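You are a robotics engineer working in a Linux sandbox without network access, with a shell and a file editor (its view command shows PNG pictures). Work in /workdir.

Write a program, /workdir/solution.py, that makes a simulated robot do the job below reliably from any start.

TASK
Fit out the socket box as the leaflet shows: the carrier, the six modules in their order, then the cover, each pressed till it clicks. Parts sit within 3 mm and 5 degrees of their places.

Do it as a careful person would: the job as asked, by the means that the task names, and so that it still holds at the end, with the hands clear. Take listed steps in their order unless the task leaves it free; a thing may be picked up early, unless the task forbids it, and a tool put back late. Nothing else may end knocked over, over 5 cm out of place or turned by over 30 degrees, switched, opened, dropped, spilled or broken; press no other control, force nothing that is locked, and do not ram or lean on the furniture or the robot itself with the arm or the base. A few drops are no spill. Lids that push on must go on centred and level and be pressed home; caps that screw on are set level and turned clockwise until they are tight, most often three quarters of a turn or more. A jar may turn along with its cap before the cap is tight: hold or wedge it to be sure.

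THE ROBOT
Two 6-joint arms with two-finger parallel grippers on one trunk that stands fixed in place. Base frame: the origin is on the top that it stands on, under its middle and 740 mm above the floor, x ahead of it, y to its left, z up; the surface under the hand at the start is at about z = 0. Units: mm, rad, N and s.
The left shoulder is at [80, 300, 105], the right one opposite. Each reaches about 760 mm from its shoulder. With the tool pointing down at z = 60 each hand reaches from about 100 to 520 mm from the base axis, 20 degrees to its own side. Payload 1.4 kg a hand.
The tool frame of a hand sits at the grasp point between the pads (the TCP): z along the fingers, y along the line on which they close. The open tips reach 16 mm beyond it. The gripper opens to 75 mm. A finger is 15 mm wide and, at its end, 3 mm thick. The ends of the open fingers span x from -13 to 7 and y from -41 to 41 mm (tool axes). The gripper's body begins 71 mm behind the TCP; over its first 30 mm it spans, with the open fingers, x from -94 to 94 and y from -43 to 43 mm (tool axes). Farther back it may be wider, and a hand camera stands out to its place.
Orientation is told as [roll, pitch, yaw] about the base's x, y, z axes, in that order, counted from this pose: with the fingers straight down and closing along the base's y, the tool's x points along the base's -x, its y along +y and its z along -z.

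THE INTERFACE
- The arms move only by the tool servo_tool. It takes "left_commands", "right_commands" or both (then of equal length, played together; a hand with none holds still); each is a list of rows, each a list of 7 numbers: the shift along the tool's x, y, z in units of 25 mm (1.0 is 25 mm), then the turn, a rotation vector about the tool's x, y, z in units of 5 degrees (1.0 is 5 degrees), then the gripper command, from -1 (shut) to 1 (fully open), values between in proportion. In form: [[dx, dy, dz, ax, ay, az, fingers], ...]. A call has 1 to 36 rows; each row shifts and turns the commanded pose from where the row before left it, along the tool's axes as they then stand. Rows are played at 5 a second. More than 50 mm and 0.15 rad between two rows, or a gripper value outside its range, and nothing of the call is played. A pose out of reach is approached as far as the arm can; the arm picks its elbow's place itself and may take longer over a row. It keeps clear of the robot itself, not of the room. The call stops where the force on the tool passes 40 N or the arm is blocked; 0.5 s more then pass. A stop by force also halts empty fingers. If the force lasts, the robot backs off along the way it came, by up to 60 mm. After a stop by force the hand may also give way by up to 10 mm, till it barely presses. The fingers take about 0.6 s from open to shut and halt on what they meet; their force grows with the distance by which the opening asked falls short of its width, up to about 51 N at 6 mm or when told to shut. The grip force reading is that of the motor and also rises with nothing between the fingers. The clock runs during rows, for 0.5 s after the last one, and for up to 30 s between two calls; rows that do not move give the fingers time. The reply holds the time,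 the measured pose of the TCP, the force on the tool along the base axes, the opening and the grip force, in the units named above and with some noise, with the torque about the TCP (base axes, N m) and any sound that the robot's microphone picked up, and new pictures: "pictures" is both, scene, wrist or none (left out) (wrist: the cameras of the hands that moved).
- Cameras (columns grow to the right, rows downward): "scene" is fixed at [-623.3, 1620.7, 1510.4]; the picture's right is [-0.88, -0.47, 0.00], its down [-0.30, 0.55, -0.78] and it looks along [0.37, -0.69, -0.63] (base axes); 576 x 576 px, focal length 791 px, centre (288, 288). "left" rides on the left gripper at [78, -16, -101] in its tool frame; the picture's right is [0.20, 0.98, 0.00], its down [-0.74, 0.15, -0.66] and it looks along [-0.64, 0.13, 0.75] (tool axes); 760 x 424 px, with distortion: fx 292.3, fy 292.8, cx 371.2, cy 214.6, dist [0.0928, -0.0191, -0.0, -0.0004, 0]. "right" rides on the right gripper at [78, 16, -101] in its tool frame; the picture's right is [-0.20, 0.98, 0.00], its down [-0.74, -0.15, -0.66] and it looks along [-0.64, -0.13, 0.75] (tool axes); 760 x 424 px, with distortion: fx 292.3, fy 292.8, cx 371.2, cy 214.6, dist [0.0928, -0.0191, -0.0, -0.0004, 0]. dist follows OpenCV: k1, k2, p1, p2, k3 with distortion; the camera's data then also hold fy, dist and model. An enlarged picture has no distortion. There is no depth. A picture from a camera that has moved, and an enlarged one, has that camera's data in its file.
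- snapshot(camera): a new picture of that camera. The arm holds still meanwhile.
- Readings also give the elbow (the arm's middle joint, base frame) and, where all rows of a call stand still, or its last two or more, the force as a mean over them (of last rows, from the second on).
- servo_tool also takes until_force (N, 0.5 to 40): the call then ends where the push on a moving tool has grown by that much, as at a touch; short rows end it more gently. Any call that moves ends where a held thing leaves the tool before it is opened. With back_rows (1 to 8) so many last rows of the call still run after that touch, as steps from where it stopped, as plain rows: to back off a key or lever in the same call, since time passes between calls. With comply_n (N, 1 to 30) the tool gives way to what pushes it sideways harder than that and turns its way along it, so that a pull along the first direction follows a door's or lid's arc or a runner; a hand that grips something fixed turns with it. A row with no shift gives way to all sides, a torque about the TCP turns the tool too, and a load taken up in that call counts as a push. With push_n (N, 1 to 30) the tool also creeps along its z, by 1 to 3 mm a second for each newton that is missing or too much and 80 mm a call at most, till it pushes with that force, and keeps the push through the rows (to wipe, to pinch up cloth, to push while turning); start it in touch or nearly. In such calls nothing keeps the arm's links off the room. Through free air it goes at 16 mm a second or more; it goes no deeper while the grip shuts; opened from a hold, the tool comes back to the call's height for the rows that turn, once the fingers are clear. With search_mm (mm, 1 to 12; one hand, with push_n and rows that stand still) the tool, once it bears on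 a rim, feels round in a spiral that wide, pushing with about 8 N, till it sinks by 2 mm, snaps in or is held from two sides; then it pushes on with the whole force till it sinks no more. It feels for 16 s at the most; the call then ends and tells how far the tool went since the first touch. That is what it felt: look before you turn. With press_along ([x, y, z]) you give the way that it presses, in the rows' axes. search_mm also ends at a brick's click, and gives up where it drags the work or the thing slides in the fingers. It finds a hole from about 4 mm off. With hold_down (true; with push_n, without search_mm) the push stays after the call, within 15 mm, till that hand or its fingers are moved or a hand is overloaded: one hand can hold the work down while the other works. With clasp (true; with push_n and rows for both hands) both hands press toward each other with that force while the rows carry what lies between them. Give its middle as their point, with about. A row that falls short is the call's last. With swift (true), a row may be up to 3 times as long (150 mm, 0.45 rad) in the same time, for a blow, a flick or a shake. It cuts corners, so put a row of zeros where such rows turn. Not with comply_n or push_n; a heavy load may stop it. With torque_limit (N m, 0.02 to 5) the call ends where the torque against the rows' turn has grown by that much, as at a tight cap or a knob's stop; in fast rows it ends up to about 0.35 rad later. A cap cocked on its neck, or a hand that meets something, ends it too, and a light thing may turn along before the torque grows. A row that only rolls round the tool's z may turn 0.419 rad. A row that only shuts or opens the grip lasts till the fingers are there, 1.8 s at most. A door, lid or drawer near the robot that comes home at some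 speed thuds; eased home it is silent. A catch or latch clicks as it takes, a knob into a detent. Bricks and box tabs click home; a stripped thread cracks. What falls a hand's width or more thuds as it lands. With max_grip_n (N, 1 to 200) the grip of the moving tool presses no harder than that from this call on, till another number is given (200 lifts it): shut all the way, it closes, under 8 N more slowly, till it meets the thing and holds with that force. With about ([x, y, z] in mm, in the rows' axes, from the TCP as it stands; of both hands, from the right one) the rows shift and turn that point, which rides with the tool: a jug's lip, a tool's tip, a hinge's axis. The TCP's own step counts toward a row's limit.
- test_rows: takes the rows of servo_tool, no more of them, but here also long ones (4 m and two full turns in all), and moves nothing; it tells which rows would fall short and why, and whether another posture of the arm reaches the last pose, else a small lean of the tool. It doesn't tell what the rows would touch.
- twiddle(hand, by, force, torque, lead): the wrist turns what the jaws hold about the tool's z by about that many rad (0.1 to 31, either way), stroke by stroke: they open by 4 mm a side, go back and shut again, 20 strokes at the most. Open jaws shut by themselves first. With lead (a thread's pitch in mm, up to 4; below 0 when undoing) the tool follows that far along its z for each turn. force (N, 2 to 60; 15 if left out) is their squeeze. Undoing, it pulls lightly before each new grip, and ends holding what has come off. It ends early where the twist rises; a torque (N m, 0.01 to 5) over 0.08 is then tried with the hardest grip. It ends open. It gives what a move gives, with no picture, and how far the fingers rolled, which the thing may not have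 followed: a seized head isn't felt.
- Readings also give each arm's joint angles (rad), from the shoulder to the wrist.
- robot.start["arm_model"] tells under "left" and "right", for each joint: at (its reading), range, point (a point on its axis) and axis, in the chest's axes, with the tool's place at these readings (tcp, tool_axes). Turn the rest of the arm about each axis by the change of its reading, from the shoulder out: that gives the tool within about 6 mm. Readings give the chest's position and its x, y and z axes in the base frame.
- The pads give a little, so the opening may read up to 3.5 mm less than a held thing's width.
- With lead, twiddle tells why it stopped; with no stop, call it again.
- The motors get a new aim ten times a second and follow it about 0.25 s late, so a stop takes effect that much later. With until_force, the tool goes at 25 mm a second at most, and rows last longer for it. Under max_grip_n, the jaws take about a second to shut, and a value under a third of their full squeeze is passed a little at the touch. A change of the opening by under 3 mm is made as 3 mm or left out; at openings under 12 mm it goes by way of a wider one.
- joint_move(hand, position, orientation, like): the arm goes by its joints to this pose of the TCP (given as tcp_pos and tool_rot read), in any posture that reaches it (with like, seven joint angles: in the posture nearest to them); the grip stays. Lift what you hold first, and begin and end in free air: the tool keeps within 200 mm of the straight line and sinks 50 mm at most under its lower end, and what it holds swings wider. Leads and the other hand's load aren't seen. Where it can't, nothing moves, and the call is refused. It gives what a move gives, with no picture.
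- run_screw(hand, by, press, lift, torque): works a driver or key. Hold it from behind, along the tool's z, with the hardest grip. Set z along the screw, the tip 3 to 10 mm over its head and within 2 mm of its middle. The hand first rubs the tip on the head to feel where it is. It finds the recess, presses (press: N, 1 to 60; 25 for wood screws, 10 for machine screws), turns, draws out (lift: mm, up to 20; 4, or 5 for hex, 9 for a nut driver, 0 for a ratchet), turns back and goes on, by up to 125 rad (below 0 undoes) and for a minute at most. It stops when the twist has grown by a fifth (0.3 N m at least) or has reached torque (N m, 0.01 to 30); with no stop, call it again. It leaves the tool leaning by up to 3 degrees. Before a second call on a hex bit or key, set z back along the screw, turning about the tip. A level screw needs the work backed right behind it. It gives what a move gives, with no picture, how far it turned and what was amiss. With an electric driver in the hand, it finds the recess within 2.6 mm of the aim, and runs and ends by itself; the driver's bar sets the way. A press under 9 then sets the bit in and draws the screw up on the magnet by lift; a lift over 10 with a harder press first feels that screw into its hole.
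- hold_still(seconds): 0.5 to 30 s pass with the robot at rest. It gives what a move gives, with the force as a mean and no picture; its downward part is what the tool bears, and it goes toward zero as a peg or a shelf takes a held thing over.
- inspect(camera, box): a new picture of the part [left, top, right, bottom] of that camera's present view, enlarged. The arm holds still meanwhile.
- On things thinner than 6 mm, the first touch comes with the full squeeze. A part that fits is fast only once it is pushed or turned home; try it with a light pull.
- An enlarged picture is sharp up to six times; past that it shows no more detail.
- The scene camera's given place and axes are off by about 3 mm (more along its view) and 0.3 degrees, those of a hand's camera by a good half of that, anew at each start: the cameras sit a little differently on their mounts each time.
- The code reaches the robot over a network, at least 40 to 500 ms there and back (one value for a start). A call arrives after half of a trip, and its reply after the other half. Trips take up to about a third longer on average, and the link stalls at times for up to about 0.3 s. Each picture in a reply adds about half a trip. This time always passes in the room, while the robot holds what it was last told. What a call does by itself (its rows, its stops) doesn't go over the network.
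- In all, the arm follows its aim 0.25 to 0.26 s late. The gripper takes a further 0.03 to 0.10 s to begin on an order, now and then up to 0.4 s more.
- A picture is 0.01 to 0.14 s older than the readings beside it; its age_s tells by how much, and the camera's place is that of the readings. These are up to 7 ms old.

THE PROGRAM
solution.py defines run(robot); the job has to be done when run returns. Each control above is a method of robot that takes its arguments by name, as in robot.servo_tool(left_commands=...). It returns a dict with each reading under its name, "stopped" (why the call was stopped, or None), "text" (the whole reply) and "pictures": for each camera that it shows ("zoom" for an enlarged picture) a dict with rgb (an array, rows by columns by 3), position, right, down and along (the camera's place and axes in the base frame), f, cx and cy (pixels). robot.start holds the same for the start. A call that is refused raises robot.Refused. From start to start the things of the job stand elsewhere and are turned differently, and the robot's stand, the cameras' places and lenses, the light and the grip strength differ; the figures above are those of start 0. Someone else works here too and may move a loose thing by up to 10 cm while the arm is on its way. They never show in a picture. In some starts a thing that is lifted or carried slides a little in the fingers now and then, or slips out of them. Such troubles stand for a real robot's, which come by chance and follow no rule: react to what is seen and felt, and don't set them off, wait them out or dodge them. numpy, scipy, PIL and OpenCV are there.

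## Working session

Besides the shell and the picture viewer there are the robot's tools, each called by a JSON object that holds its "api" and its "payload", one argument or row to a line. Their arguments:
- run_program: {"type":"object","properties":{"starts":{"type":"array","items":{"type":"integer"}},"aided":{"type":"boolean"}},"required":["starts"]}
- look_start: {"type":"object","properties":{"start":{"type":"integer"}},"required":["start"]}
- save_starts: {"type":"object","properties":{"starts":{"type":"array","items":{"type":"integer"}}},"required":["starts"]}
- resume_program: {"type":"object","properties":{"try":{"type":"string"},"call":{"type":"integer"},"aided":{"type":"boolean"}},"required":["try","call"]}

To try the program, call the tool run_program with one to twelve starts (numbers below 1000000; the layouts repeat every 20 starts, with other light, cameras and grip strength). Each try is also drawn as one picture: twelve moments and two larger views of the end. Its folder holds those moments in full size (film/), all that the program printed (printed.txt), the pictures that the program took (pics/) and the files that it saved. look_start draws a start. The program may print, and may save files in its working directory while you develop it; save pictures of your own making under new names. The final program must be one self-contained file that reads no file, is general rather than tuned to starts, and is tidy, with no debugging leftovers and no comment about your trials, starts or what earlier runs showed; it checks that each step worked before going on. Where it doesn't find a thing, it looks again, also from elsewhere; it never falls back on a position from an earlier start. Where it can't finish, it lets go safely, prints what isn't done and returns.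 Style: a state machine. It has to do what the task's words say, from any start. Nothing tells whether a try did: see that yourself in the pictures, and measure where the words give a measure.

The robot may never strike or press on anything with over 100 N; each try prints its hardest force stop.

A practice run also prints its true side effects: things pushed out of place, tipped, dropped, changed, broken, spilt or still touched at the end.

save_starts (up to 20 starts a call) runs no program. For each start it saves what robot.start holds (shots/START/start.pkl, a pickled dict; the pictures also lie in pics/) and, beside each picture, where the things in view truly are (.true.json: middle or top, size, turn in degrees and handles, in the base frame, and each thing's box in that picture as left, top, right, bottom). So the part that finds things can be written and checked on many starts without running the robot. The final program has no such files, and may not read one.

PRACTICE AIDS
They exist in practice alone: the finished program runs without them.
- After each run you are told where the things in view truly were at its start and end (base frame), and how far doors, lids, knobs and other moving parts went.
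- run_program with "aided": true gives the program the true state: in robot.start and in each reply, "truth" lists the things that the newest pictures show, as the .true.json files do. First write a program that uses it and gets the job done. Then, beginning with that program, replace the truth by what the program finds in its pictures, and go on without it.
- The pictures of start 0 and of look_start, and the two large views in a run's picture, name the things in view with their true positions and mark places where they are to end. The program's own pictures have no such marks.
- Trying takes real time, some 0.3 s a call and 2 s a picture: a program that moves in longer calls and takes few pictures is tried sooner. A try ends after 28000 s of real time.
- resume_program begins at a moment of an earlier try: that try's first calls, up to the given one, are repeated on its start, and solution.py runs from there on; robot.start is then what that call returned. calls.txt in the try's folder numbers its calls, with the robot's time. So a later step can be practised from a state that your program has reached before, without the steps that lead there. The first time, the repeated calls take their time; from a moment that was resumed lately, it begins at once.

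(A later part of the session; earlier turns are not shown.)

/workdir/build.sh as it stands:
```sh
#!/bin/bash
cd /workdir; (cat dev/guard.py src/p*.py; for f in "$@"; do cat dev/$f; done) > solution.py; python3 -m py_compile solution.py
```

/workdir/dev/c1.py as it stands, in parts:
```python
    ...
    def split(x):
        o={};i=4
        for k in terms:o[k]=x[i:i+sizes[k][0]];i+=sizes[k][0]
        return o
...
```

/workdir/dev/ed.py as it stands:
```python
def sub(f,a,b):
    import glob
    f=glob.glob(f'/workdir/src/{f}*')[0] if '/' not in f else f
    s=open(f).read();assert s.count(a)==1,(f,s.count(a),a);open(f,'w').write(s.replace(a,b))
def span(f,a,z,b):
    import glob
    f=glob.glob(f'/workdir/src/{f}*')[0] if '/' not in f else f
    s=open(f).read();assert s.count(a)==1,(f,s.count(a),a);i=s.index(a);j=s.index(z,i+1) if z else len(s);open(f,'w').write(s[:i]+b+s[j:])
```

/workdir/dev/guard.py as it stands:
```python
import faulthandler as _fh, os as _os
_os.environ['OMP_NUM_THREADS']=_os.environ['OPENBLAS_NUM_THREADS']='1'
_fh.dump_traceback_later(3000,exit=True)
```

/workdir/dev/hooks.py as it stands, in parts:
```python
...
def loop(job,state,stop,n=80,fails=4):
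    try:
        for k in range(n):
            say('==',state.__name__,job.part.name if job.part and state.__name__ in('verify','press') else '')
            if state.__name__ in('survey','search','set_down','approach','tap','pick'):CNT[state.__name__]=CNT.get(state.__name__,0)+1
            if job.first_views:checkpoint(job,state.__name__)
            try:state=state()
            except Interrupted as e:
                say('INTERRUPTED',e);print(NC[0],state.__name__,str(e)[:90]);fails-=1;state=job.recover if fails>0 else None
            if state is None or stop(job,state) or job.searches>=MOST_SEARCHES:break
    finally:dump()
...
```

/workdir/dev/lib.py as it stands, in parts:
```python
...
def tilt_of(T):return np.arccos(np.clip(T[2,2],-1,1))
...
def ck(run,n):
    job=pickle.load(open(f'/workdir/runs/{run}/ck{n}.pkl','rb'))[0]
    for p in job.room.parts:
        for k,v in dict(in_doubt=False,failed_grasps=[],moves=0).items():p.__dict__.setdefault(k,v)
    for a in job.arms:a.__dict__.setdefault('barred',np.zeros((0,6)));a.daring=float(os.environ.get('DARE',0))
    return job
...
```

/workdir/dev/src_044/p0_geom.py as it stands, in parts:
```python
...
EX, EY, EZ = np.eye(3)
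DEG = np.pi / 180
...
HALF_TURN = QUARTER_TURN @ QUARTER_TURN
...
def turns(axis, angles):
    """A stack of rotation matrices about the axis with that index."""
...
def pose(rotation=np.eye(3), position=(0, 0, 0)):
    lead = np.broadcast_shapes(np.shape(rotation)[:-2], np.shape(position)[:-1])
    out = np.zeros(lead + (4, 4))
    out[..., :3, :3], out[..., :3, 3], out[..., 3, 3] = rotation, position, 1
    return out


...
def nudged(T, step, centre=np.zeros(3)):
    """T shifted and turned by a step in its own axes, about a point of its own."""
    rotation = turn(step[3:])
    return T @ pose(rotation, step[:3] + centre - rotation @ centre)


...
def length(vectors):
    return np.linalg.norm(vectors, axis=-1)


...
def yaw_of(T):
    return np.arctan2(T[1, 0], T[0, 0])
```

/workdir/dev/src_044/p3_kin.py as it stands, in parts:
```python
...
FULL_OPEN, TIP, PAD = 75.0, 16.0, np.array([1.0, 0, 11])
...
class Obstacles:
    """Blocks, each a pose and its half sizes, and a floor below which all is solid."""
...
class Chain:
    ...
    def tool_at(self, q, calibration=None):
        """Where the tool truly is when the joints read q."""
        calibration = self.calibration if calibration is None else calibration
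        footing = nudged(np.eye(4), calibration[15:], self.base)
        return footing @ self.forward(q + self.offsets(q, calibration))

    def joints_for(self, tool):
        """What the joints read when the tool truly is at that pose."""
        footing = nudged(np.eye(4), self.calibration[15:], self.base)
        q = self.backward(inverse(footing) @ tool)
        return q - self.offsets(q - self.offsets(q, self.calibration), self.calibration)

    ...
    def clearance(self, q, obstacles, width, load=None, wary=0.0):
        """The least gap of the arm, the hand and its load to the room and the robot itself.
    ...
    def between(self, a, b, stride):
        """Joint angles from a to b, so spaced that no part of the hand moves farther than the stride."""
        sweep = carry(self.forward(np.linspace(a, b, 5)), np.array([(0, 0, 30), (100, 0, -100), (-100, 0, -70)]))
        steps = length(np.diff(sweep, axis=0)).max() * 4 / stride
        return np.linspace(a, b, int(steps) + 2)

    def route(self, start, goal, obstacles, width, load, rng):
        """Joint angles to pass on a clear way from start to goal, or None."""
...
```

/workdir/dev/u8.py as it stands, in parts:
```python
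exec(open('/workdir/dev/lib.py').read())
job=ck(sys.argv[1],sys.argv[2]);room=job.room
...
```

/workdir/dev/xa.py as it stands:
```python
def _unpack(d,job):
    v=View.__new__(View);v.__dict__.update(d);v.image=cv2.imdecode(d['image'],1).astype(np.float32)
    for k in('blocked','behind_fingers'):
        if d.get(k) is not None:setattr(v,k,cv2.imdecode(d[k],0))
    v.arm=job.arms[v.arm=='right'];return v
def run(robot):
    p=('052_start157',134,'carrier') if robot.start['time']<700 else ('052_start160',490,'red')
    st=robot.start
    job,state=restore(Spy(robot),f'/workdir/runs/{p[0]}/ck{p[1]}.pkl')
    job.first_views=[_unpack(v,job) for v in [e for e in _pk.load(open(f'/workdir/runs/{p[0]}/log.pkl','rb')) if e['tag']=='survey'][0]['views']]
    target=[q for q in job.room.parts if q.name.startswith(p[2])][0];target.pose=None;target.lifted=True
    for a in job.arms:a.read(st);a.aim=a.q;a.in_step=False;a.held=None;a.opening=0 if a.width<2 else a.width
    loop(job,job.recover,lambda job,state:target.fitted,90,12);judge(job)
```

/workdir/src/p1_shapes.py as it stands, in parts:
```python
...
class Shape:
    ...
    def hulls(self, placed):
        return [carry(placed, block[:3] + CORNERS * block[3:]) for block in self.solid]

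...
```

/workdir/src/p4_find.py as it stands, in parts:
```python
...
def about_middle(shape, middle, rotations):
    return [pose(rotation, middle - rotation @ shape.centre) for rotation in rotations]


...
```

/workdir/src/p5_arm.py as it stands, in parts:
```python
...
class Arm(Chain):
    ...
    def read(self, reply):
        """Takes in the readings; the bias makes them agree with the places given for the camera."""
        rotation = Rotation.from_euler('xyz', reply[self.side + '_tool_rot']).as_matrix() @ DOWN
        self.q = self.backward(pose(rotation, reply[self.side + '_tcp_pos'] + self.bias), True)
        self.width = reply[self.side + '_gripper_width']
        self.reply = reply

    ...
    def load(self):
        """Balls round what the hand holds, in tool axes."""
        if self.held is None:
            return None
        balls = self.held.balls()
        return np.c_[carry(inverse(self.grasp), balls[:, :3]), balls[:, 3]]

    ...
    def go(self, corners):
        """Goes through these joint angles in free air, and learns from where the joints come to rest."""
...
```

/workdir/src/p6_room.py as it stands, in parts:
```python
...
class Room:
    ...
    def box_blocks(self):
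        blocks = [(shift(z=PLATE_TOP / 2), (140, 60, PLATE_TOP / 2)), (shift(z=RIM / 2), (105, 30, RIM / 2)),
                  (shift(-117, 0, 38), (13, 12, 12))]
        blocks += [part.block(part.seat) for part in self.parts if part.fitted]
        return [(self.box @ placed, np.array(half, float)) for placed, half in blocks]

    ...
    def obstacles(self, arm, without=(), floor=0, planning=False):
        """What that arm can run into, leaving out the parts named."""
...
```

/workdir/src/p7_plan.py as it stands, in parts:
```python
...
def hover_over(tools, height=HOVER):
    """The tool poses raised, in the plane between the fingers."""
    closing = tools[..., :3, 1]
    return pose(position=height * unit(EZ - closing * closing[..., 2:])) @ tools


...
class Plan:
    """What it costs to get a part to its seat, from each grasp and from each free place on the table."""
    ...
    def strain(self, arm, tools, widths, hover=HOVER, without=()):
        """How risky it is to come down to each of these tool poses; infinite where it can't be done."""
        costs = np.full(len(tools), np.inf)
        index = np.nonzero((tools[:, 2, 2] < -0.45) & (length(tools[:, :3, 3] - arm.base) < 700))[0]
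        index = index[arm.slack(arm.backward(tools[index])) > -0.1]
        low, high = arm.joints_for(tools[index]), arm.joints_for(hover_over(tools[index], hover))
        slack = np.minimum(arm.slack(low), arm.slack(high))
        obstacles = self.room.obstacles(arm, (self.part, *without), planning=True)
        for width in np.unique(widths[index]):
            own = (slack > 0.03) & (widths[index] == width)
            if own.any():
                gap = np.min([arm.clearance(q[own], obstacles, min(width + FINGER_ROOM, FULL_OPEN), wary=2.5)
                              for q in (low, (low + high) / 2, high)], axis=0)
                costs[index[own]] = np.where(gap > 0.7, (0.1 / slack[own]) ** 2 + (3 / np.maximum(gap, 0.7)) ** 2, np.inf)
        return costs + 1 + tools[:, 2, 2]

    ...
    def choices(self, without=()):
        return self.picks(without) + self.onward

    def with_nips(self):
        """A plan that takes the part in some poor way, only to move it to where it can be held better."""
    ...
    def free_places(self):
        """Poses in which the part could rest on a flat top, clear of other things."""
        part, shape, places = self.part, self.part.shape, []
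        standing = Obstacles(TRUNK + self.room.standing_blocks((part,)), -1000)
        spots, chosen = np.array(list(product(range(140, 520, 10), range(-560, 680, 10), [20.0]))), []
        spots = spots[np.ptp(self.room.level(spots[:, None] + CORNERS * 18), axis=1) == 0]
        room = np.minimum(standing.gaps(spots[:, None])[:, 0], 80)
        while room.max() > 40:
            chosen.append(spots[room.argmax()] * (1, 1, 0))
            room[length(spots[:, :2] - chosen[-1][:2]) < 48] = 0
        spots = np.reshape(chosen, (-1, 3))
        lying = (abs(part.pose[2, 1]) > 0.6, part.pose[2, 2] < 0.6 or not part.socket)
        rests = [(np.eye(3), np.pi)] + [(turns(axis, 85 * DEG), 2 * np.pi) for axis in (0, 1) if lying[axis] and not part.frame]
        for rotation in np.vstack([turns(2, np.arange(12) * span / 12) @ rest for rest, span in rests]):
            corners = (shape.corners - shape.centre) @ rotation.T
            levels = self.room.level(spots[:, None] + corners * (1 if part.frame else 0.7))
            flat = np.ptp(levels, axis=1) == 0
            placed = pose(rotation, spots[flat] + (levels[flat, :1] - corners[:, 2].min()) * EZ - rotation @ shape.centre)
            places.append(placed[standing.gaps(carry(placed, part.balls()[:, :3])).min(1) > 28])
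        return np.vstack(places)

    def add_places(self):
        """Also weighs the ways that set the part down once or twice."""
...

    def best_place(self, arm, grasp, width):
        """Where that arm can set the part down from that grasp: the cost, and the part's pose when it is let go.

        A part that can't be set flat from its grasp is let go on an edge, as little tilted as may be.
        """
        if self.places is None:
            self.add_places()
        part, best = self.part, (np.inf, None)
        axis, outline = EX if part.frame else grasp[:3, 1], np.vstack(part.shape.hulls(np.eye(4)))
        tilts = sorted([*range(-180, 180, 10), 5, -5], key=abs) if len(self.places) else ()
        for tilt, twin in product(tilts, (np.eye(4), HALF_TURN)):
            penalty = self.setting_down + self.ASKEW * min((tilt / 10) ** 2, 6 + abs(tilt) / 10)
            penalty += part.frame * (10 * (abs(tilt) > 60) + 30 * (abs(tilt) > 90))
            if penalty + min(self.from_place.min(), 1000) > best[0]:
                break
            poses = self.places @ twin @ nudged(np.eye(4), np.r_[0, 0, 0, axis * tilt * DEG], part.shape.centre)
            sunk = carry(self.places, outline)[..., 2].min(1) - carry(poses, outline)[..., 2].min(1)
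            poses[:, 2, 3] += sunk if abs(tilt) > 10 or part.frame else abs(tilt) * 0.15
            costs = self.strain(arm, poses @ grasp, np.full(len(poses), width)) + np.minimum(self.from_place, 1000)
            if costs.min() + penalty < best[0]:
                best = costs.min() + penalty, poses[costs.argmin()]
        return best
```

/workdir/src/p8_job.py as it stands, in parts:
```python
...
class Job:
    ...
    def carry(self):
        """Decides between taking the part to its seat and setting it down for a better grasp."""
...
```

```bash
cd /workdir; grep -E "CHOICE|study|INTERR|carry inf|watch carrier 0.[0-3]|grip" runs/053_start157/log.txt | grep -v "== " | sed 's/seat (.NIP., array//; s/INTERRUPTED/!/; s/carrier //; s/the .*is not as it was//' | awk '/CHOICE/{c=$0;next} /grip/{print c;next} {print}' | sed -E 's/watch 0\.[0-9]+ \[[^]]*\]/w/' | grep -v "! *$" | cut -c1-90
```

```text
[173 3] study black 0.73  [-1.7  0.1 -0.5] tilt 79/78 yaw -0
[177 22] study 0.65  [-0.5  0.4 -1.4] tilt 179/180 yaw -0
[177 26] CHOICE right cost 153.3 lean 179 tool tilt 2 ([-10.1,  23.7,   5.3]))
[188 28] carry inf 84.49388961120535
[198 29] w [-18.6   1.   21.3] tilt 121/180 yaw -3
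[203 44] study 0.59  [-0.5 -0.8 -3.4] tilt 178/180 yaw -0
[203 48] CHOICE left cost 152.3 lean 164 tool tilt 15 ([95.3, -8.9,  5.3]))
[219 50] carry inf 82.99104126653351
[236 52] w [-8.4  2.1 16.6] tilt 119/180 yaw -0
[242 69] study 0.59  [-0.3  3.2 -0.5] tilt 174/180 yaw 0
[249 77] CHOICE right cost 127.7 lean 139 tool tilt 40 ([95.3, -9.7,  5.1]))
[265 78] carry inf 83.10830879385654
[276 79] w [ 13.1 -10.9  20.1] tilt 120/180 yaw -0
[282 93] study 0.59  [-1.1 -0.3  0.1] tilt 179/180 yaw 0
[282 97] CHOICE left cost 157.9 lean 177 tool tilt 3 ([ 12.8, -23.7,   5.2]))
[300 99] carry inf 87.32132059067071
[303 99] ! the arm is in its own way
[304 99] carry inf 87.32132059067071
[315 100] w [-17.9   4.9  21.2] tilt 128/180 yaw 2
[322 116] study 0.66  [ 0.1 -1.5 -0.9] tilt 178/180 yaw 1
[322 119] CHOICE left cost 161.2 lean 162 tool tilt 19 ([-95.3,   5.4,   5.1]))
[336 121] carry inf 90.94051117290363
[353 123] w [-10.1   0.7  17.5] tilt 119/180 yaw 1
[359 136] study 0.54  [-0.4  1.4 -0. ] tilt 179/180 yaw -0
[366 142] CHOICE left cost 171.6 lean 174 tool tilt 6 ([ 58.8, -23.7,   5.2]))
[382 143] carry inf 93.41031973667029
[392 144] w [-14.7   3.   20.4] tilt 135/180 yaw -1
[397 157] study 0.57  [0.3 0.3 0.3] tilt 178/180 yaw 0
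[397 161] CHOICE left cost 175.4 lean 158 tool tilt 24 ([95.3,  6.5,  5.7]))
[409 163] carry inf 96.91472321939867
[425 163] w [-2.8  6.8 15.3] tilt 131/180 yaw -2
[430 177] study 0.35  [-10.4  -7.   60.2] tilt 47/180 yaw -6
[472 196] study 0.66  [-1.2 -0.1 -0.7] tilt 177/180 yaw -1
[472 200] CHOICE left cost 118.4 lean 136 tool tilt 41 ([95.3, -7.1,  5.4]))
[485 202] carry inf 62.04587699680181
[488 202] ! the arm is in its own way
[488 202] carry inf 62.04587699680181
[507 203] w [-20.2  19.3  12. ] tilt 86/153 yaw 2
[514 217] study 0.56  [-0.7  2.6 -0.7] tilt 153/153 yaw 0
[524 225] CHOICE right cost 124.5 lean 125 tool tilt 28 ([-95.3,   4.1,   5.8]))
[538 226] carry inf 66.72369907022085
[554 229] CHOICE left cost 89.5 lean 90 tool tilt 19 ([  9.6, -20.7,   7. ]))
[573 230] ! the fingers did not close on the carrier
[580 243] study 0.33  [ 4.7  0.5 78.9] tilt 70/0 yaw 20
[621 270] study 0.79  [-0.8  0.5 -0.3] tilt 0/0 yaw -0
[621 270] CHOICE left cost 1.8 lean 10 tool tilt 10 seat 0.3296647641379341
```

```bash
cd /workdir && cat > dev/u9.py <<'EOF'
exec(open('/workdir/dev/lib.py').read())
src=open('/workdir/src/p7_plan.py').read()
if len(sys.argv)>1: exec(src.replace("index = np.nonzero((tools[:, 2, 2] < -0.45)",f"index = np.nonzero((tools[:, 2, 2] < {sys.argv[1]})"))
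for r,ns,nm in(('053_start157',(177,203,242,282,322,359,397),'carrier'),('050_start9',(269,312,353,440),'carrier')):
  for n in ns:
    job=ck(r,n);room=job.room
    part=[p for p in room.parts if p.name.startswith(nm)][0];part.moves=1;part.failed_grasps=[]
    for a in job.arms:a.daring=9
    t0=time.time();plan=Plan(room,part);N=plan.with_nips();c=N.choices()
    s,i=np.unravel_index(c.argmin(),c.shape);g=N.grasps.poses[i];arm=job.arms[s]
    cost,P=plan.best_place(arm,g,N.grasps.widths[i])
    print(n,np.round(part.middle),len(plan.places),s,'%.0f'%c[s,i],'pad',np.round(carry(g,PAD)),'pick tilt %.0f'%(np.arccos(-(part.pose@g)[2,2])/DEG),'put %.0f'%cost,np.round(carry(P,part.shape.centre)),'roll',round(tilt_of(P)/DEG),'tool',round(np.arccos(-(P@g)[2,2])/DEG),'%.0fs'%(time.time()-t0))
EOF
(python3 dev/u9.py > /tmp/a1 & python3 dev/u9.py -0.1 > /tmp/a2; wait); cat /tmp/a1; echo; cat /tmp/a2; grep -n "def hand_balls" -A22 src/p3_kin.py
```

```text
177 [355. -30.   6.] 15 1 154 pad [34. 24.  5.] pick tilt 13 put 84 [400.  10.  24.] roll 130 tool 51 3s
203 [405. -73.   4.] 15 0 152 pad [95. -9.  5.] pick tilt 15 put 84 [140. 120.  26.] roll 120 tool 44 3s
242 [151. 113.   6.] 15 1 136 pad [95. -7.  6.] pick tilt 38 put 83 [140. 120.  26.] roll 120 tool 16 3s
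282 [126. 132.   7.] 15 0 153 pad [ 62. -24.   6.] pick tilt 5 put 84 [390. -70.  26.] roll 120 tool 60 3s
322 [404. -74.   6.] 15 0 149 pad [-95.   9.   6.] pick tilt 22 put 83 [140. 120.  27.] roll 110 tool 49 4s
359 [155. 106.   7.] 15 1 129 pad [-95.   4.   6.] pick tilt 42 put 83 [140. 120.  26.] roll 120 tool 17 3s
397 [416.   4.   7.] 15 0 153 pad [ 34. -24.   6.] pick tilt 23 put 84 [390. -70.  24.] roll 130 tool 54 3s
269 [117.  34.   9.] 7 0 130 pad [-95.  -6.   5.] pick tilt 33 put 82 [140.  40.  26.] roll 120 tool 23 3s
312 [124.  49.   6.] 7 1 127 pad [95. -7.  5.] pick tilt 35 put 85 [140. -10.  24.] roll 130 tool 9 3s
353 [133.  43.   5.] 7 1 159 pad [-77.  24.   6.] pick tilt 5 put 89 [140.  40.  19.] roll 150 tool 30 3s
440 [129.  37.   7.] 7 1 122 pad [95. -2.  6.] pick tilt 37 put 85 [140. -10.  24.] roll 130 tool 7 4s

177 [355. -30.   6.] 15 1 154 pad [34. 24.  5.] pick tilt 13 put 84 [400.  10.  24.] roll 130 tool 51 4s
203 [405. -73.   4.] 15 0 152 pad [95. -9.  5.] pick tilt 15 put 84 [140. 120.  26.] roll 120 tool 44 4s
242 [151. 113.   6.] 15 1 136 pad [95. -7.  6.] pick tilt 38 put 83 [140. 120.  26.] roll 120 tool 16 4s
282 [126. 132.   7.] 15 0 153 pad [ 62. -24.   6.] pick tilt 5 put 84 [390. -70.  26.] roll 120 tool 60 4s
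322 [404. -74.   6.] 15 0 149 pad [-95.   9.   6.] pick tilt 22 put 83 [140. 120.  27.] roll 110 tool 49 4s
359 [155. 106.   7.] 15 1 129 pad [-95.   4.   6.] pick tilt 42 put 83 [140. 120.  26.] roll 120 tool 17 4s
397 [416.   4.   7.] 15 0 153 pad [ 34. -24.   6.] pick tilt 23 put 84 [390. -70.  24.] roll 130 tool 54 4s
269 [117.  34.   9.] 7 0 130 pad [-95.  -6.   5.] pick tilt 33 put 82 [140.  40.  26.] roll 120 tool 23 3s
312 [124.  49.   6.] 7 1 127 pad [95. -7.  5.] pick tilt 35 put 85 [140. -10.  24.] roll 130 tool 9 4s
353 [133.  43.   5.] 7 1 159 pad [-77.  24.   6.] pick tilt 5 put 89 [140.  40.  19.] roll 150 tool 30 4s
440 [129.  37.   7.] 7 1 122 pad [95. -2.  6.] pick tilt 37 put 85 [140. -10.  24.] roll 130 tool 7 4s
141:    def hand_balls(self, width, load=None):
142-        x, z, radius = FINGER_BALLS.T
143-        balls = [np.c_[x, side * (width / 2 + np.minimum(radius, 12)), z, radius] for side in (1, -1)]
144-        balls.append(HAND_BALLS * (1, -self.sign, 1, 1))
145-        return np.vstack(balls if load is None else balls + [load])
146-
147-    def clearance(self, q, obstacles, width, load=None, wary=0.0):
148-        """The least gap of the arm, the hand and its load to the room and the robot itself.
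149-
150-        The warier, the less a gap counts that lies far from the fingertips. Postures near
151-        those that the arm could not take count as blocked.
152-        """
153-        shoulder, elbow, pitch, wrist, last, tool = self.frames(q + self.offsets(q, self.calibration))
154-        footing, hand = nudged(np.eye(4), self.calibration[15:], self.base), self.hand_balls(width, load)
155-        links = np.stack([wrist + 40 * last[..., 2], wrist + 75 * last[..., 2], pitch, 0.67 * pitch + 0.33 * elbow,
156-                          0.33 * pitch + 0.67 * elbow, elbow, (elbow + shoulder) / 2], 1)
157-        points = carry(footing, np.concatenate([carry(tool, hand[:, :3]), links], 1))
158-        elbow, pitch, radii = carry(footing, elbow), carry(footing, pitch), np.r_[hand[:, 3], 46, 44, 48, 40, 40, 55, 50]
159-        own = Obstacles(TRUNK, -1000).gaps(points)
160-        bulky = np.nonzero((hand[:, 3] > 12) | (np.arange(len(hand)) >= 2 * len(FINGER_BALLS)))[0]
161-        camera = [2 * len(FINGER_BALLS) + len(HAND_BALLS) - 1]
162-        whole, foot = np.arange(len(hand)), np.broadcast_to(self.base, shoulder.shape)
163-        for balls, a, b, radius in ((bulky, shoulder, elbow, 40), (bulky, foot, shoulder, 53), (whole, foot, shoulder, 47),
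```

```bash
cd /workdir && cat > dev/u9.py <<'EOF'
exec(open('/workdir/dev/lib.py').read())
src=open('/workdir/src/p7_plan.py').read()
lift,dense=float(sys.argv[1]),int(sys.argv[2])
src=src.replace("index = np.nonzero((tools[:, 2, 2] < -0.45)",f"index = np.nonzero((tools[:, 2, 2] < -0.3)")
src=src.replace("poses[:, 2, 3] += sunk if",f"poses[:, 2, 3] += sunk+{lift} if")
if dense:src=src.replace("< 48] = 0","< 25] = 0").replace("room.max() > 40","room.max() > 35").replace(".min(1) > 28]",".min(1) > 20]").replace("flat = np.ptp(levels, axis=1) == 0","flat = np.ptp(levels, axis=1) >= 0").replace("levels[flat, :1]","levels[flat].max(1)[:,None]")
exec(src);out=[];t0=time.time()
for r,ns,nm in(('053_start157',(177,203,242,282,322,359,397),'carrier'),('050_start9',(269,312,353,440),'carrier')):
  for n in ns:
    job=ck(r,n);room=job.room
    part=[p for p in room.parts if p.name.startswith(nm)][0];part.moves=1;part.failed_grasps=[]
    for a in job.arms:a.daring=9
    plan=Plan(room,part);N=plan.with_nips();c=N.choices()
    s,i=np.unravel_index(c.argmin(),c.shape);g=N.grasps.poses[i];arm=job.arms[s]
    cost,P=plan.best_place(arm,g,N.grasps.widths[i])
    out.append('%d:%.0f+%.0f>%.0f'%(len(plan.places),np.arccos(-(part.pose@g)[2,2])/DEG,np.arccos(-(P@g)[2,2])/DEG,tilt_of(P)/DEG))
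print(lift,dense,*out,'%.0fs'%(time.time()-t0))
EOF
(python3 dev/u9.py 25 0 & python3 dev/u9.py 0 1; wait; python3 dev/u9.py 25 1 & python3 dev/u9.py 45 0; wait)
```

```text
25.0 0 15:13+70>110 15:15+54>110 15:38+36>100 15:7+70>110 15:22+59>100 15:42+27>110 15:24+58>100 7:33+23>120 7:35+29>110 7:5+50>130 7:37+27>110 34s
0.0 1 72:13+70>110 72:15+44>120 72:38+46>90 72:2+70>110 72:22+49>110 72:42+47>90 72:23+72>110 62:33+43>100 62:35+19>120 62:13+70>110 62:37+17>120 42s
45.0 0 15:22+69>90 15:24+65>90 15:38+36>100 15:7+70>110 15:22+69>90 15:19+70>90 15:24+68>90 7:33+13>130 7:35+39>100 7:13+61>120 7:37+37>100 31s
25.0 1 72:13+70>110 72:15+64>100 72:38+56>80 72:2+70>110 72:22+68>90 72:42+47>90 72:24+58>100 62:33+53>90 62:35+49>90 62:5+70>110 62:35+49>90 36s
```

```bash
cd /workdir && python3 - <<'EOF'
exec(open('/workdir/dev/ed.py').read())
sub('p7',"index = np.nonzero((tools[:, 2, 2] < -0.45) & (length(","index = np.nonzero((tools[:, 2, 2] < (-0.3 if self.part.frame else -0.45)) & (length(")
sub('p7',"[:2]) < 48] = 0","[:2]) < (24 if part.frame else 48)] = 0")
span('p7',"    def best_place(","        return best\n",'''    def releases(self):
        """The tilts (degrees) and heights at which the part may be let go, each after its drawback, the gentlest first.

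        A frame that is tilted past its edge falls on its face, so it may as well be laid there.
        """
        ways = [(self.ASKEW * min((tilt / 10) ** 2, 6 + abs(tilt) / 10), tilt, 0) for tilt in (*range(-180, 180, 10), 5, -5)]
        if self.part.frame:
            ways = [(drawback + 10 * (abs(tilt) > 60) + 20 * (abs(tilt) > 90) + height / 2, tilt, height)
                    for (drawback, tilt, _), height in product(ways, (0, 12, 25)) if abs(tilt) <= 90 or not height]
            ways.append((65, 180, 0))
        return sorted(ways)

    def best_place(self, arm, grasp, width):
        """Where that arm can set the part down from that grasp: the cost, and the part's pose when it is let go."""
        if self.places is None:
            self.add_places()
        part, best = self.part, (np.inf, None)
        axis, outline = EX if part.frame else grasp[:3, 1], np.vstack(part.shape.hulls(np.eye(4)))
        variety = np.random.default_rng(part.moves).uniform(0, 6, len(self.places)) * (part.moves > 1 and part.frame)
        for (drawback, tilt, height), twin in product(self.releases() if len(self.places) else (), (np.eye(4), HALF_TURN)):
            onward = self.setting_down + drawback + np.minimum(self.from_place, 1000) + variety
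            if onward.min() > best[0]:
                break
            poses = self.places @ twin @ nudged(np.eye(4), np.r_[0, 0, 0, axis * tilt * DEG], part.shape.centre)
            sunk = carry(self.places, outline)[..., 2].min(1) - carry(poses, outline)[..., 2].min(1)
            poses[:, 2, 3] += height + sunk if abs(tilt) > 10 or part.frame else abs(tilt) * 0.15
            costs = self.strain(arm, poses @ grasp, np.full(len(poses), width)) + onward
            if costs.min() < best[0]:
                best = costs.min(), poses[costs.argmin()]
''')
EOF
tail -5 src/p7_plan.py
cat > dev/u9.py <<'EOF'
exec(open('/workdir/dev/lib.py').read())
src=open('/workdir/src/p7_plan.py').read()
exec(src.replace(".min(1) > 28]",f".min(1) > {sys.argv[1]}]"));t0=time.time()
for r,ns,nm in(('053_start157',(177,282,397),'carrier'),('050_start9',(269,353),'carrier'),('049_start3',(259,),'cover')):
  for n in ns:
    if n==259:n=sorted(int(f.split('ck')[-1][:-4]) for f in glob.glob(f'/workdir/runs/{r}/ck*'))[1]
    job=ck(r,n);room=job.room;out=[]
    part=[p for p in room.parts if p.name.startswith(nm)][0];part.moves=0;part.failed_grasps=[]
    for a in job.arms:a.daring=9
    for k in range(6):
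        plan=Plan(room,part);N=plan.with_nips();c=N.choices()
        s,i=np.unravel_index(c.argmin(),c.shape);g=N.grasps.poses[i];arm=job.arms[s]
        cost,P=plan.best_place(arm,g,N.grasps.widths[i])
        out.append('%.0f+%.0f>%.0f^%.0f'%(np.arccos(-(part.pose@g)[2,2])/DEG,np.arccos(-(P@g)[2,2])/DEG,tilt_of(P)/DEG,carry(P,part.shape.corners)[:,2].min()))
        if tilt_of(P)<91*DEG:break
        part.moves+=1;c=carry(P,part.shape.centre);c[2]=part.shape.half[2];part.pose=about_middle(part.shape,c,[turns(2,yaw_of(P))@turns(0,np.pi)])[0]
    print(sys.argv[1],n,len(plan.places),*out,'%.0fs'%(time.time()-t0))
EOF
(python3 dev/u9.py 28 >/tmp/a1 & python3 dev/u9.py 20 > /tmp/a2; wait); cat /tmp/a1 /tmp/a2
```

```text
            costs = self.strain(arm, poses @ grasp, np.full(len(poses), width)) + onward
            if costs.min() < best[0]:
                best = costs.min(), poses[costs.argmin()]
        return best

28 177 25 2+1>180^0 43+47>90^25 12s
28 282 25 5+6>180^0 43+47>90^12 24s
28 397 25 18+16>180^0 43+47>90^25 36s
28 269 17 34+52>90^12 43s
28 353 17 5+1>180^0 43+27>110^0 42+48>90^25 62s
28 300 42 45+45>90^0 70s
20 177 47 2+1>180^0 43+47>90^25 13s
20 282 47 5+6>180^0 43+47>90^12 26s
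20 397 47 18+16>180^0 43+47>90^25 39s
20 269 30 34+52>90^12 47s
20 353 30 5+1>180^0 43+47>90^25 60s
20 300 73 45+45>90^0 68s
```

```bash
cd /workdir && ./build.sh hooks.py xa.py
```

```text
(no output)
```

{"api": "resume_program", "payload": {
  "try": "045_start157",
  "call": 209,
  "aided": true
}}

```text
start 157: the program ran to its end; ended at 931 s after 208 calls; force stops 0; side effects: none; picture: runs/055_start157/film.png
truly, at the start (base frame, mm): socket box middle [262.0, -22.0, 29.0], turned -95.0 degrees; carrier frame middle [326.0, 217.0, 16.0], turned 169.0 degrees; white power socket middle [400.0, -391.0, 28.0], turned -139.0 degrees; black rocker module middle [226.0, -246.0, 19.0], turned -169.0 degrees; yellow charger module middle [311.0, -394.0, 20.0], turned -111.0 degrees; green pilot light middle [353.0, -218.0, 20.0], turned 9.0 degrees; blue dimmer module middle [425.0, -255.0, 20.0], turned 97.0 degrees; red power socket middle [212.0, -314.0, 24.0], turned 172.0 degrees; cover frame middle [423.0, 299.0, 19.0], turned 178.0 degrees; socket cover board middle [327.0, 309.0, 5.0], turned -95.0 degrees; socket module board middle [330.0, -320.0, 5.0], turned -90.0 degrees; socket strip leaflet middle [570.0, -47.0, 133.0], turned -90.0 degrees
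truly, at the end (base frame, mm): socket box middle [265.0, -36.0, 29.0], turned -98.0 degrees; carrier frame middle [265.0, -36.0, 59.0], turned -98.0 degrees; white power socket middle [400.0, -391.0, 28.0], turned -139.0 degrees; black rocker module middle [226.0, -246.0, 19.0], turned -169.0 degrees; yellow charger module middle [311.0, -394.0, 20.0], turned -111.0 degrees; green pilot light middle [353.0, -218.0, 20.0], turned 9.0 degrees; blue dimmer module middle [425.0, -255.0, 20.0], turned 97.0 degrees; red power socket middle [212.0, -314.0, 24.0], turned 172.0 degrees; cover frame middle [423.0, 299.0, 19.0], turned 178.0 degrees; socket strip leaflet middle [570.0, -47.0, 133.0], turned -90.0 degrees; socket module board middle [330.0, -320.0, 5.0], turned -90.0 degrees; socket cover board middle [327.0, 309.0, 5.0], turned -95.0 degrees
243 set_down the carrier is not as it was
284 pick the carrier is not as it was
JUDGE ['white socket [402.8 183.1] -33.0 yaw -41.0 tilt 0', 'black rocker [248.6  -9.4] -45.0 yaw -71.0 tilt 78', 'yellow charger [359.9  95.4] -35.0 yaw -13.0 tilt 85', 'green pilot light [156.2 112.5] -35.0 yaw -73.0 tilt 85', 'blue dimmer [159.4 188.9] -35.0 yaw 15.0 tilt 85', 'red socket [212.7 -13.8] -43.0 yaw -90.0 tilt 18', 'cover [-353.7  109.8] -49.0 yaw -84.0 tilt 0'] 10000000 states {'search': 1, 'pick': 5, 'set_down': 3, 'approach': 1}
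```

```bash
cd /workdir; cat > dev/sum.sh <<'EOF'
#!/bin/bash
grep -E "CHOICE|study|INTERR|carry inf|watch [a-z]* 0.[0-3]|grip" /workdir/runs/$1/log.txt | grep -v "== " | sed 's/seat (.NIP., array//; s/INTERRUPTED/!/; s/the .*is not as it was//' | awk '/CHOICE/{c=$0;next} /grip/{print c;next} {print}' | sed -E 's/watch [a-z]* 0\.[0-9]+ \[[^]]*\]/w/' | grep -v "! *$" | cut -c1-100
EOF
dev/sum.sh 055_start157
```

```text
[173 2] study black 0.72  [-1.8  0.1 -0.6] tilt 79/78 yaw -0
[177 20] study carrier 0.66  [ 0.2  0.6 -1.1] tilt 180/180 yaw 0
[177 27] CHOICE carrier right cost 140.4 lean 179 tool tilt 1 ([-10.1,  23.7,   5.3]))
[193 29] carry inf 72.11118495854383
[203 37] CHOICE carrier right cost 104.1 lean 137 tool tilt 44 ([-95.3,  11.8,   5.1]))
[228 39] carry inf 61.52532257083556
[252 53] study carrier 0.66  [-1.9  0.9 -1.2] tilt 90/90 yaw -0
[252 57] CHOICE carrier left cost 47.3 lean 90 tool tilt 6 ([ -1.5, -20.7,   7. ]))
[269 58] carry inf 28.693942639576875
[284 63] w [  0.2 -25.3  17.3] tilt 57/0 yaw 2
[289 77] study carrier 0.74  [-0.6  1.3  1. ] tilt 1/0 yaw -0
[289 77] CHOICE carrier right cost 0.7 lean 10 tool tilt 11 seat 0.23913783720739434
```

```bash
cd /workdir && python3 - <<'EOF'
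import pickle
for r in('055_start157','051_start14'):
  last=None
  for e in pickle.load(open(f'/workdir/runs/{r}/log.pkl','rb')):
    b=(e['truth']['box']['centre'],e['truth']['box']['yaw'])
    if b!=last:print(r,e['n'],e['tag'],b,e['truth'].get(e.get('part'),{}).get('centre'))
    last=b
EOF
sed -n '/^\[228 /,/^\[252 /p' runs/055_start157/log.txt | cut -c1-150 | head -20
```

```text
055_start157 169 search ([262.0, -22.0, 29.0], -95.0) None
055_start157 272 hold ([265.0, -36.0, 29.0], -98.0) [352.0, -54.0, 61.0]
051_start14 171 search ([211.0, 62.0, 29.0], -34.0) None
051_start14 212 watch ([210.0, 56.0, 29.0], -37.0) [206.0, 223.0, 14.0]
[228 38] hold carrier 0.67 0.30 [-3.5 -3.9  0.6  1.1  0.3  1.8] inhand [14.  93.2  2.6] [57.3 -2.1  0.4]
[228 38] == carry 
[228 39] carry inf 61.52532257083556
[228 39] == set_down 
[232 39] hold carrier 0.64 0.55 [-1.1 -1.6 -0.   1.9 -0.1  1.4] inhand [15.1 92.1  1.5] [57.2 -3.5  0.4]
[243 40] watch carrier 0.44 [-9.9  5.1 -9.9  1.3  0.8 -0.2] [ -7.9 -11.2  14.5] tilt 89/90 yaw -0
[243 40] INTERRUPTED the carrier is not as it was
[243 40] == recover 
[245 40] == choose 
[245 40] == recheck 
[252 53] study carrier 0.66  [-1.9  0.9 -1.2] tilt 90/90 yaw -0
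```

```bash
cd /workdir && sed -n '/^\[252 57/,/^\[284 /p' runs/055_start157/log.txt | cut -c1-150 | head -24; cat > /tmp/q.py <<'EOF'
exec(open('/workdir/dev/lib.py').read())
job=ck('055_start157',269);room=job.room;arm=job.arm
for a in job.arms:a.daring=9
cost,P=job.plan.best_place(arm,arm.grasp,arm.width)
goal=arm.joints_for(hover_over(P@arm.grasp));print(carry(P,job.part.shape.centre),tilt_of(P)/DEG,arm.q,goal)
ob=room.obstacles(arm,floor=45);c=arm.route(arm.q,goal,ob,max(arm.width,arm.opening),arm.load,job.rng)
box=Obstacles(room.box_blocks(),-1000)
for a,b in zip([arm.q,*c],c):
    path=arm.between(a,b,14);print(arm.clearance(path,box,arm.width,arm.load),arm.clearance(path,box,arm.width)); print(arm.tool_at(path)[::4,:3,3])
EOF
python3 /tmp/q.py; grep -n "def route" -A42 src/p3_kin.py
```

```text
[252 57] CHOICE carrier left cost 47.3 lean 90 tool tilt 6 seat ('NIP', array([ -1.5, -20.7,   7. ]))
[252 57] == pick 
[255 57] watch carrier 0.65 [-1.8 -0.7 -0.4 -0.1  0.3 -1. ] [-2.9 -0.7 -0.5] tilt 90/90 yaw -1
[258 58] watch carrier 0.62 [ 0.3  0.8 -0.2 -0.2  0.1  0.3] [-2.5 -0.6 -1.2] tilt 90/90 yaw -1
[266 58] down [-0.1 -0.3  1.1]
[267 58] grip 13.3 14.0
[269 58] hold carrier 0.53 0.38 [-6.3  7.5  3.3  3.9 -2.4 11. ] inhand [ 9.2  3.3 37.2] [ 2.5  3.5 57.1]
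[269 58] == carry 
[269 58] carry inf 28.693942639576875
[269 58] == set_down 
[272 58] hold carrier 0.56 0.42 [-1.6 -3.1  0.   0.8  0.9  1.2] inhand [ 9.9  3.1 33.8] [ 1.6  4.3 57.1]
[279 59] watch carrier 0.47 [-6.1  2.   1.3  0.6  1.3 -1.1] [27.2  5.6 16.2] tilt 49/0 yaw 0
[279 59] == choose 
[279 62] CHOICE carrier right cost 26.4 lean 45 tool tilt 4 seat ('NIP', array([95.3,  1.4,  8.3]))
[279 62] == pick 
[284 63] watch carrier 0.26 [ 37.5 -12.  -11.9  -7.3   1.7   5.1] [  0.2 -25.3  17.3] tilt 57/0 yaw 2
[390.   -60.    22.12] 50.0 [-1.01 -0.25  0.56  1.31  0.12 -1.8 ] [-1.02  0.22  0.33  0.38  0.18  0.98]
[27.05 27.05] [76.15 76.15]
[[145.22 113.24  98.1 ]]
[ 27.05  25.41  19.76   9.69   4.2    3.07   5.04  -1.85  -8.81 -14.49 -19.64 -15.94 -12.93  -9.97  -7.95  -6.56  -4.45  -3.1   -2.93  -3.14  -3.62  -4.21  -7.91  -9.25  -4.95   0.17   6.14
  15.85] [76.15 72.13 68.7  65.95 64.01 62.97 62.9  63.86 65.82 63.8  59.72 55.31 51.32 48.   45.63 44.48 42.99 43.23 45.3  47.38 50.   52.91 56.13 59.66 63.54 67.77 72.36 77.53]
[[145.22 113.24  98.1 ]
 [157.23  95.57 101.12]
 [173.43  79.7  104.43]
 [194.12  64.23 108.74]
 [218.97  47.95 115.17]
 [247.    30.   124.97]
 [276.68  10.   139.27]]
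[15.85 20.58 28.   35.05 41.24 45.62 47.74 41.16 35.84] [77.53 70.4  63.96 58.44 54.1  51.23 47.74 41.16 35.84]
[[298.92  -6.29 153.41]
 [321.23 -25.03 121.38]
 [340.64 -43.06  87.2 ]]
183:    def route(self, start, goal, obstacles, width, load, rng):
184-        """Joint angles to pass on a clear way from start to goal, or None."""
185-        ends = self.clearance(np.array([start, goal]), obstacles, width, load)
186-        tips = self.forward(np.array([start, goal]))[:, :3, 3]
187-
188-        def shortfall(a, b, wanted):
189-            path = self.between(a, b, 14)
190-            away = length(self.forward(path)[:, None, :3, 3] - tips)
191-            needed = np.minimum(wanted, (ends - 2 + 0.12 * away).min(1))
192-            return (needed - self.clearance(path, obstacles, width, load)).max()
193-
194-        def raised(q, amount):
195-            lift = rng.uniform(0, 1, 3) * amount
196-            via = q + (0, -lift[0], lift[0] * rng.uniform(-0.5, 1.2) - 0.6 * lift[1], 0.6 * lift[1], 0, 0)
197-            return np.clip(via + rng.normal(size=6) * 0.25 * lift[2], JOINT_LOW + 0.08, JOINT_HIGH - 0.08)
198-
199-        def withdrawn(q):
200-            """Joint angles with the hand raised and drawn toward the arm's foot."""
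201-            tool = self.forward(q)
202-            way = rng.uniform(20, 120) * EZ + rng.uniform(0, 90) * unit((self.base - tool[:3, 3]) * (1, 1, 0))
203-            return np.clip(np.nan_to_num(self.backward(pose(position=way) @ tool) - q) + q, JOINT_LOW + 0.08, JOINT_HIGH - 0.08)
204-
205-        for wanted, tries in ((25, 40), (15, 60), (7, 150), (4, 300)):
206-            if shortfall(start, goal, wanted) <= 0:
207-                return [goal]
208-            heads, tails = [start], [goal]
209-            for k in range(tries):
210-                amount, share = 0.25 + 1.0 * k / tries, rng.uniform(0, 0.6)
211-                head, tail = ((withdrawn(start), withdrawn(goal)) if k % 2 else
212-                              (raised(start + share * (goal - start), amount), raised(goal + share * (start - goal), amount)))
213-                if shortfall(start, head, wanted) <= 0:
214-                    heads.append(head)
215-                    for via in tails[:1] + tails[:0:-1][:4]:
216-                        if shortfall(head, via, wanted) <= 0:
217-                            return [head, via, goal]
218-                if shortfall(tail, goal, wanted) <= 0:
219-                    tails.append(tail)
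220-                    for via in heads[:1] + heads[:0:-1][:4]:
221-                        if shortfall(via, tail, wanted) <= 0:
222-                            return [via, tail, goal]
223-        return None
224-
225-
```

```bash
cd /workdir && grep -n "class Obstacles" -A20 src/p3_kin.py; sed -n 163,182p src/p3_kin.py; grep -n "\.route(" src/*.py
```

```text
49:class Obstacles:
50-    """Blocks, each a pose and its half sizes, and a floor below which all is solid."""
51-
52-    def __init__(self, blocks, floor):
53-        self.blocks, self.floor = blocks, floor
54-
55-    def gaps(self, points):
56-        """How far each point of each set lies from the floor or a block near it."""
57-        points = points.astype(np.float32)
58-        gaps, low, high = points[..., 2] - self.floor, points.min(1) - 90, points.max(1) + 90
59-        for placed, half in self.blocks:
60-            reach = np.abs(placed[:3, :3]) @ half
61-            near = ((placed[:3, 3] + reach > low) & (placed[:3, 3] - reach < high)).all(1)
62-            out = np.abs(carry(inverse(placed).astype(np.float32), points[near])) - np.float32(half)
63-            x, y, z = out[..., 0], out[..., 1], out[..., 2]
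64-            outside = np.sqrt(np.maximum(x, 0) ** 2 + np.maximum(y, 0) ** 2 + np.maximum(z, 0) ** 2)
65-            gaps[near] = np.minimum(gaps[near], outside + np.minimum(np.maximum(np.maximum(x, y), z), 0))
66-        return gaps
67-
68-
69-class Chain:
        for balls, a, b, radius in ((bulky, shoulder, elbow, 40), (bulky, foot, shoulder, 53), (whole, foot, shoulder, 47),
                                    (camera, elbow, pitch, 24)):
            own[:, balls] = np.minimum(own[:, balls], to_segment(points[:, balls], a, b) - radius)
        gaps = np.minimum(obstacles.gaps(points), own + self.daring) - radii
        remote = np.r_[np.minimum(np.hypot(hand[:, 0], hand[:, 2] - TIP) / 150, 1), np.ones(7)]
        unlike = np.abs(q[:, None] - self.barred).max(2).min(1, initial=9)
        return np.minimum((gaps / (1 + wary * remote)).min(1), 150 * unlike - 9)

    def jacobian(self, q, point):
        """How a point of the tool shifts, and how the tool turns, with each joint (base axes)."""
        tools = self.tool_at(np.vstack([q, q + 1e-4 * np.eye(6)]))
        spins = turn_of(tools[1:, :3, :3] @ tools[0, :3, :3].T)
        return np.c_[carry(tools[1:], point) - carry(tools[0], point), spins].T / 1e-4

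    def between(self, a, b, stride):
        """Joint angles from a to b, so spaced that no part of the hand moves farther than the stride."""
        sweep = carry(self.forward(np.linspace(a, b, 5)), np.array([(0, 0, 30), (100, 0, -100), (-100, 0, -70)]))
        steps = length(np.diff(sweep, axis=0)).max() * 4 / stride
        return np.linspace(a, b, int(steps) + 2)

src/p8_job.py:29:        corners = arm.route(arm.q, goal, obstacles, max(arm.width, arm.opening), arm.load, self.rng)
```

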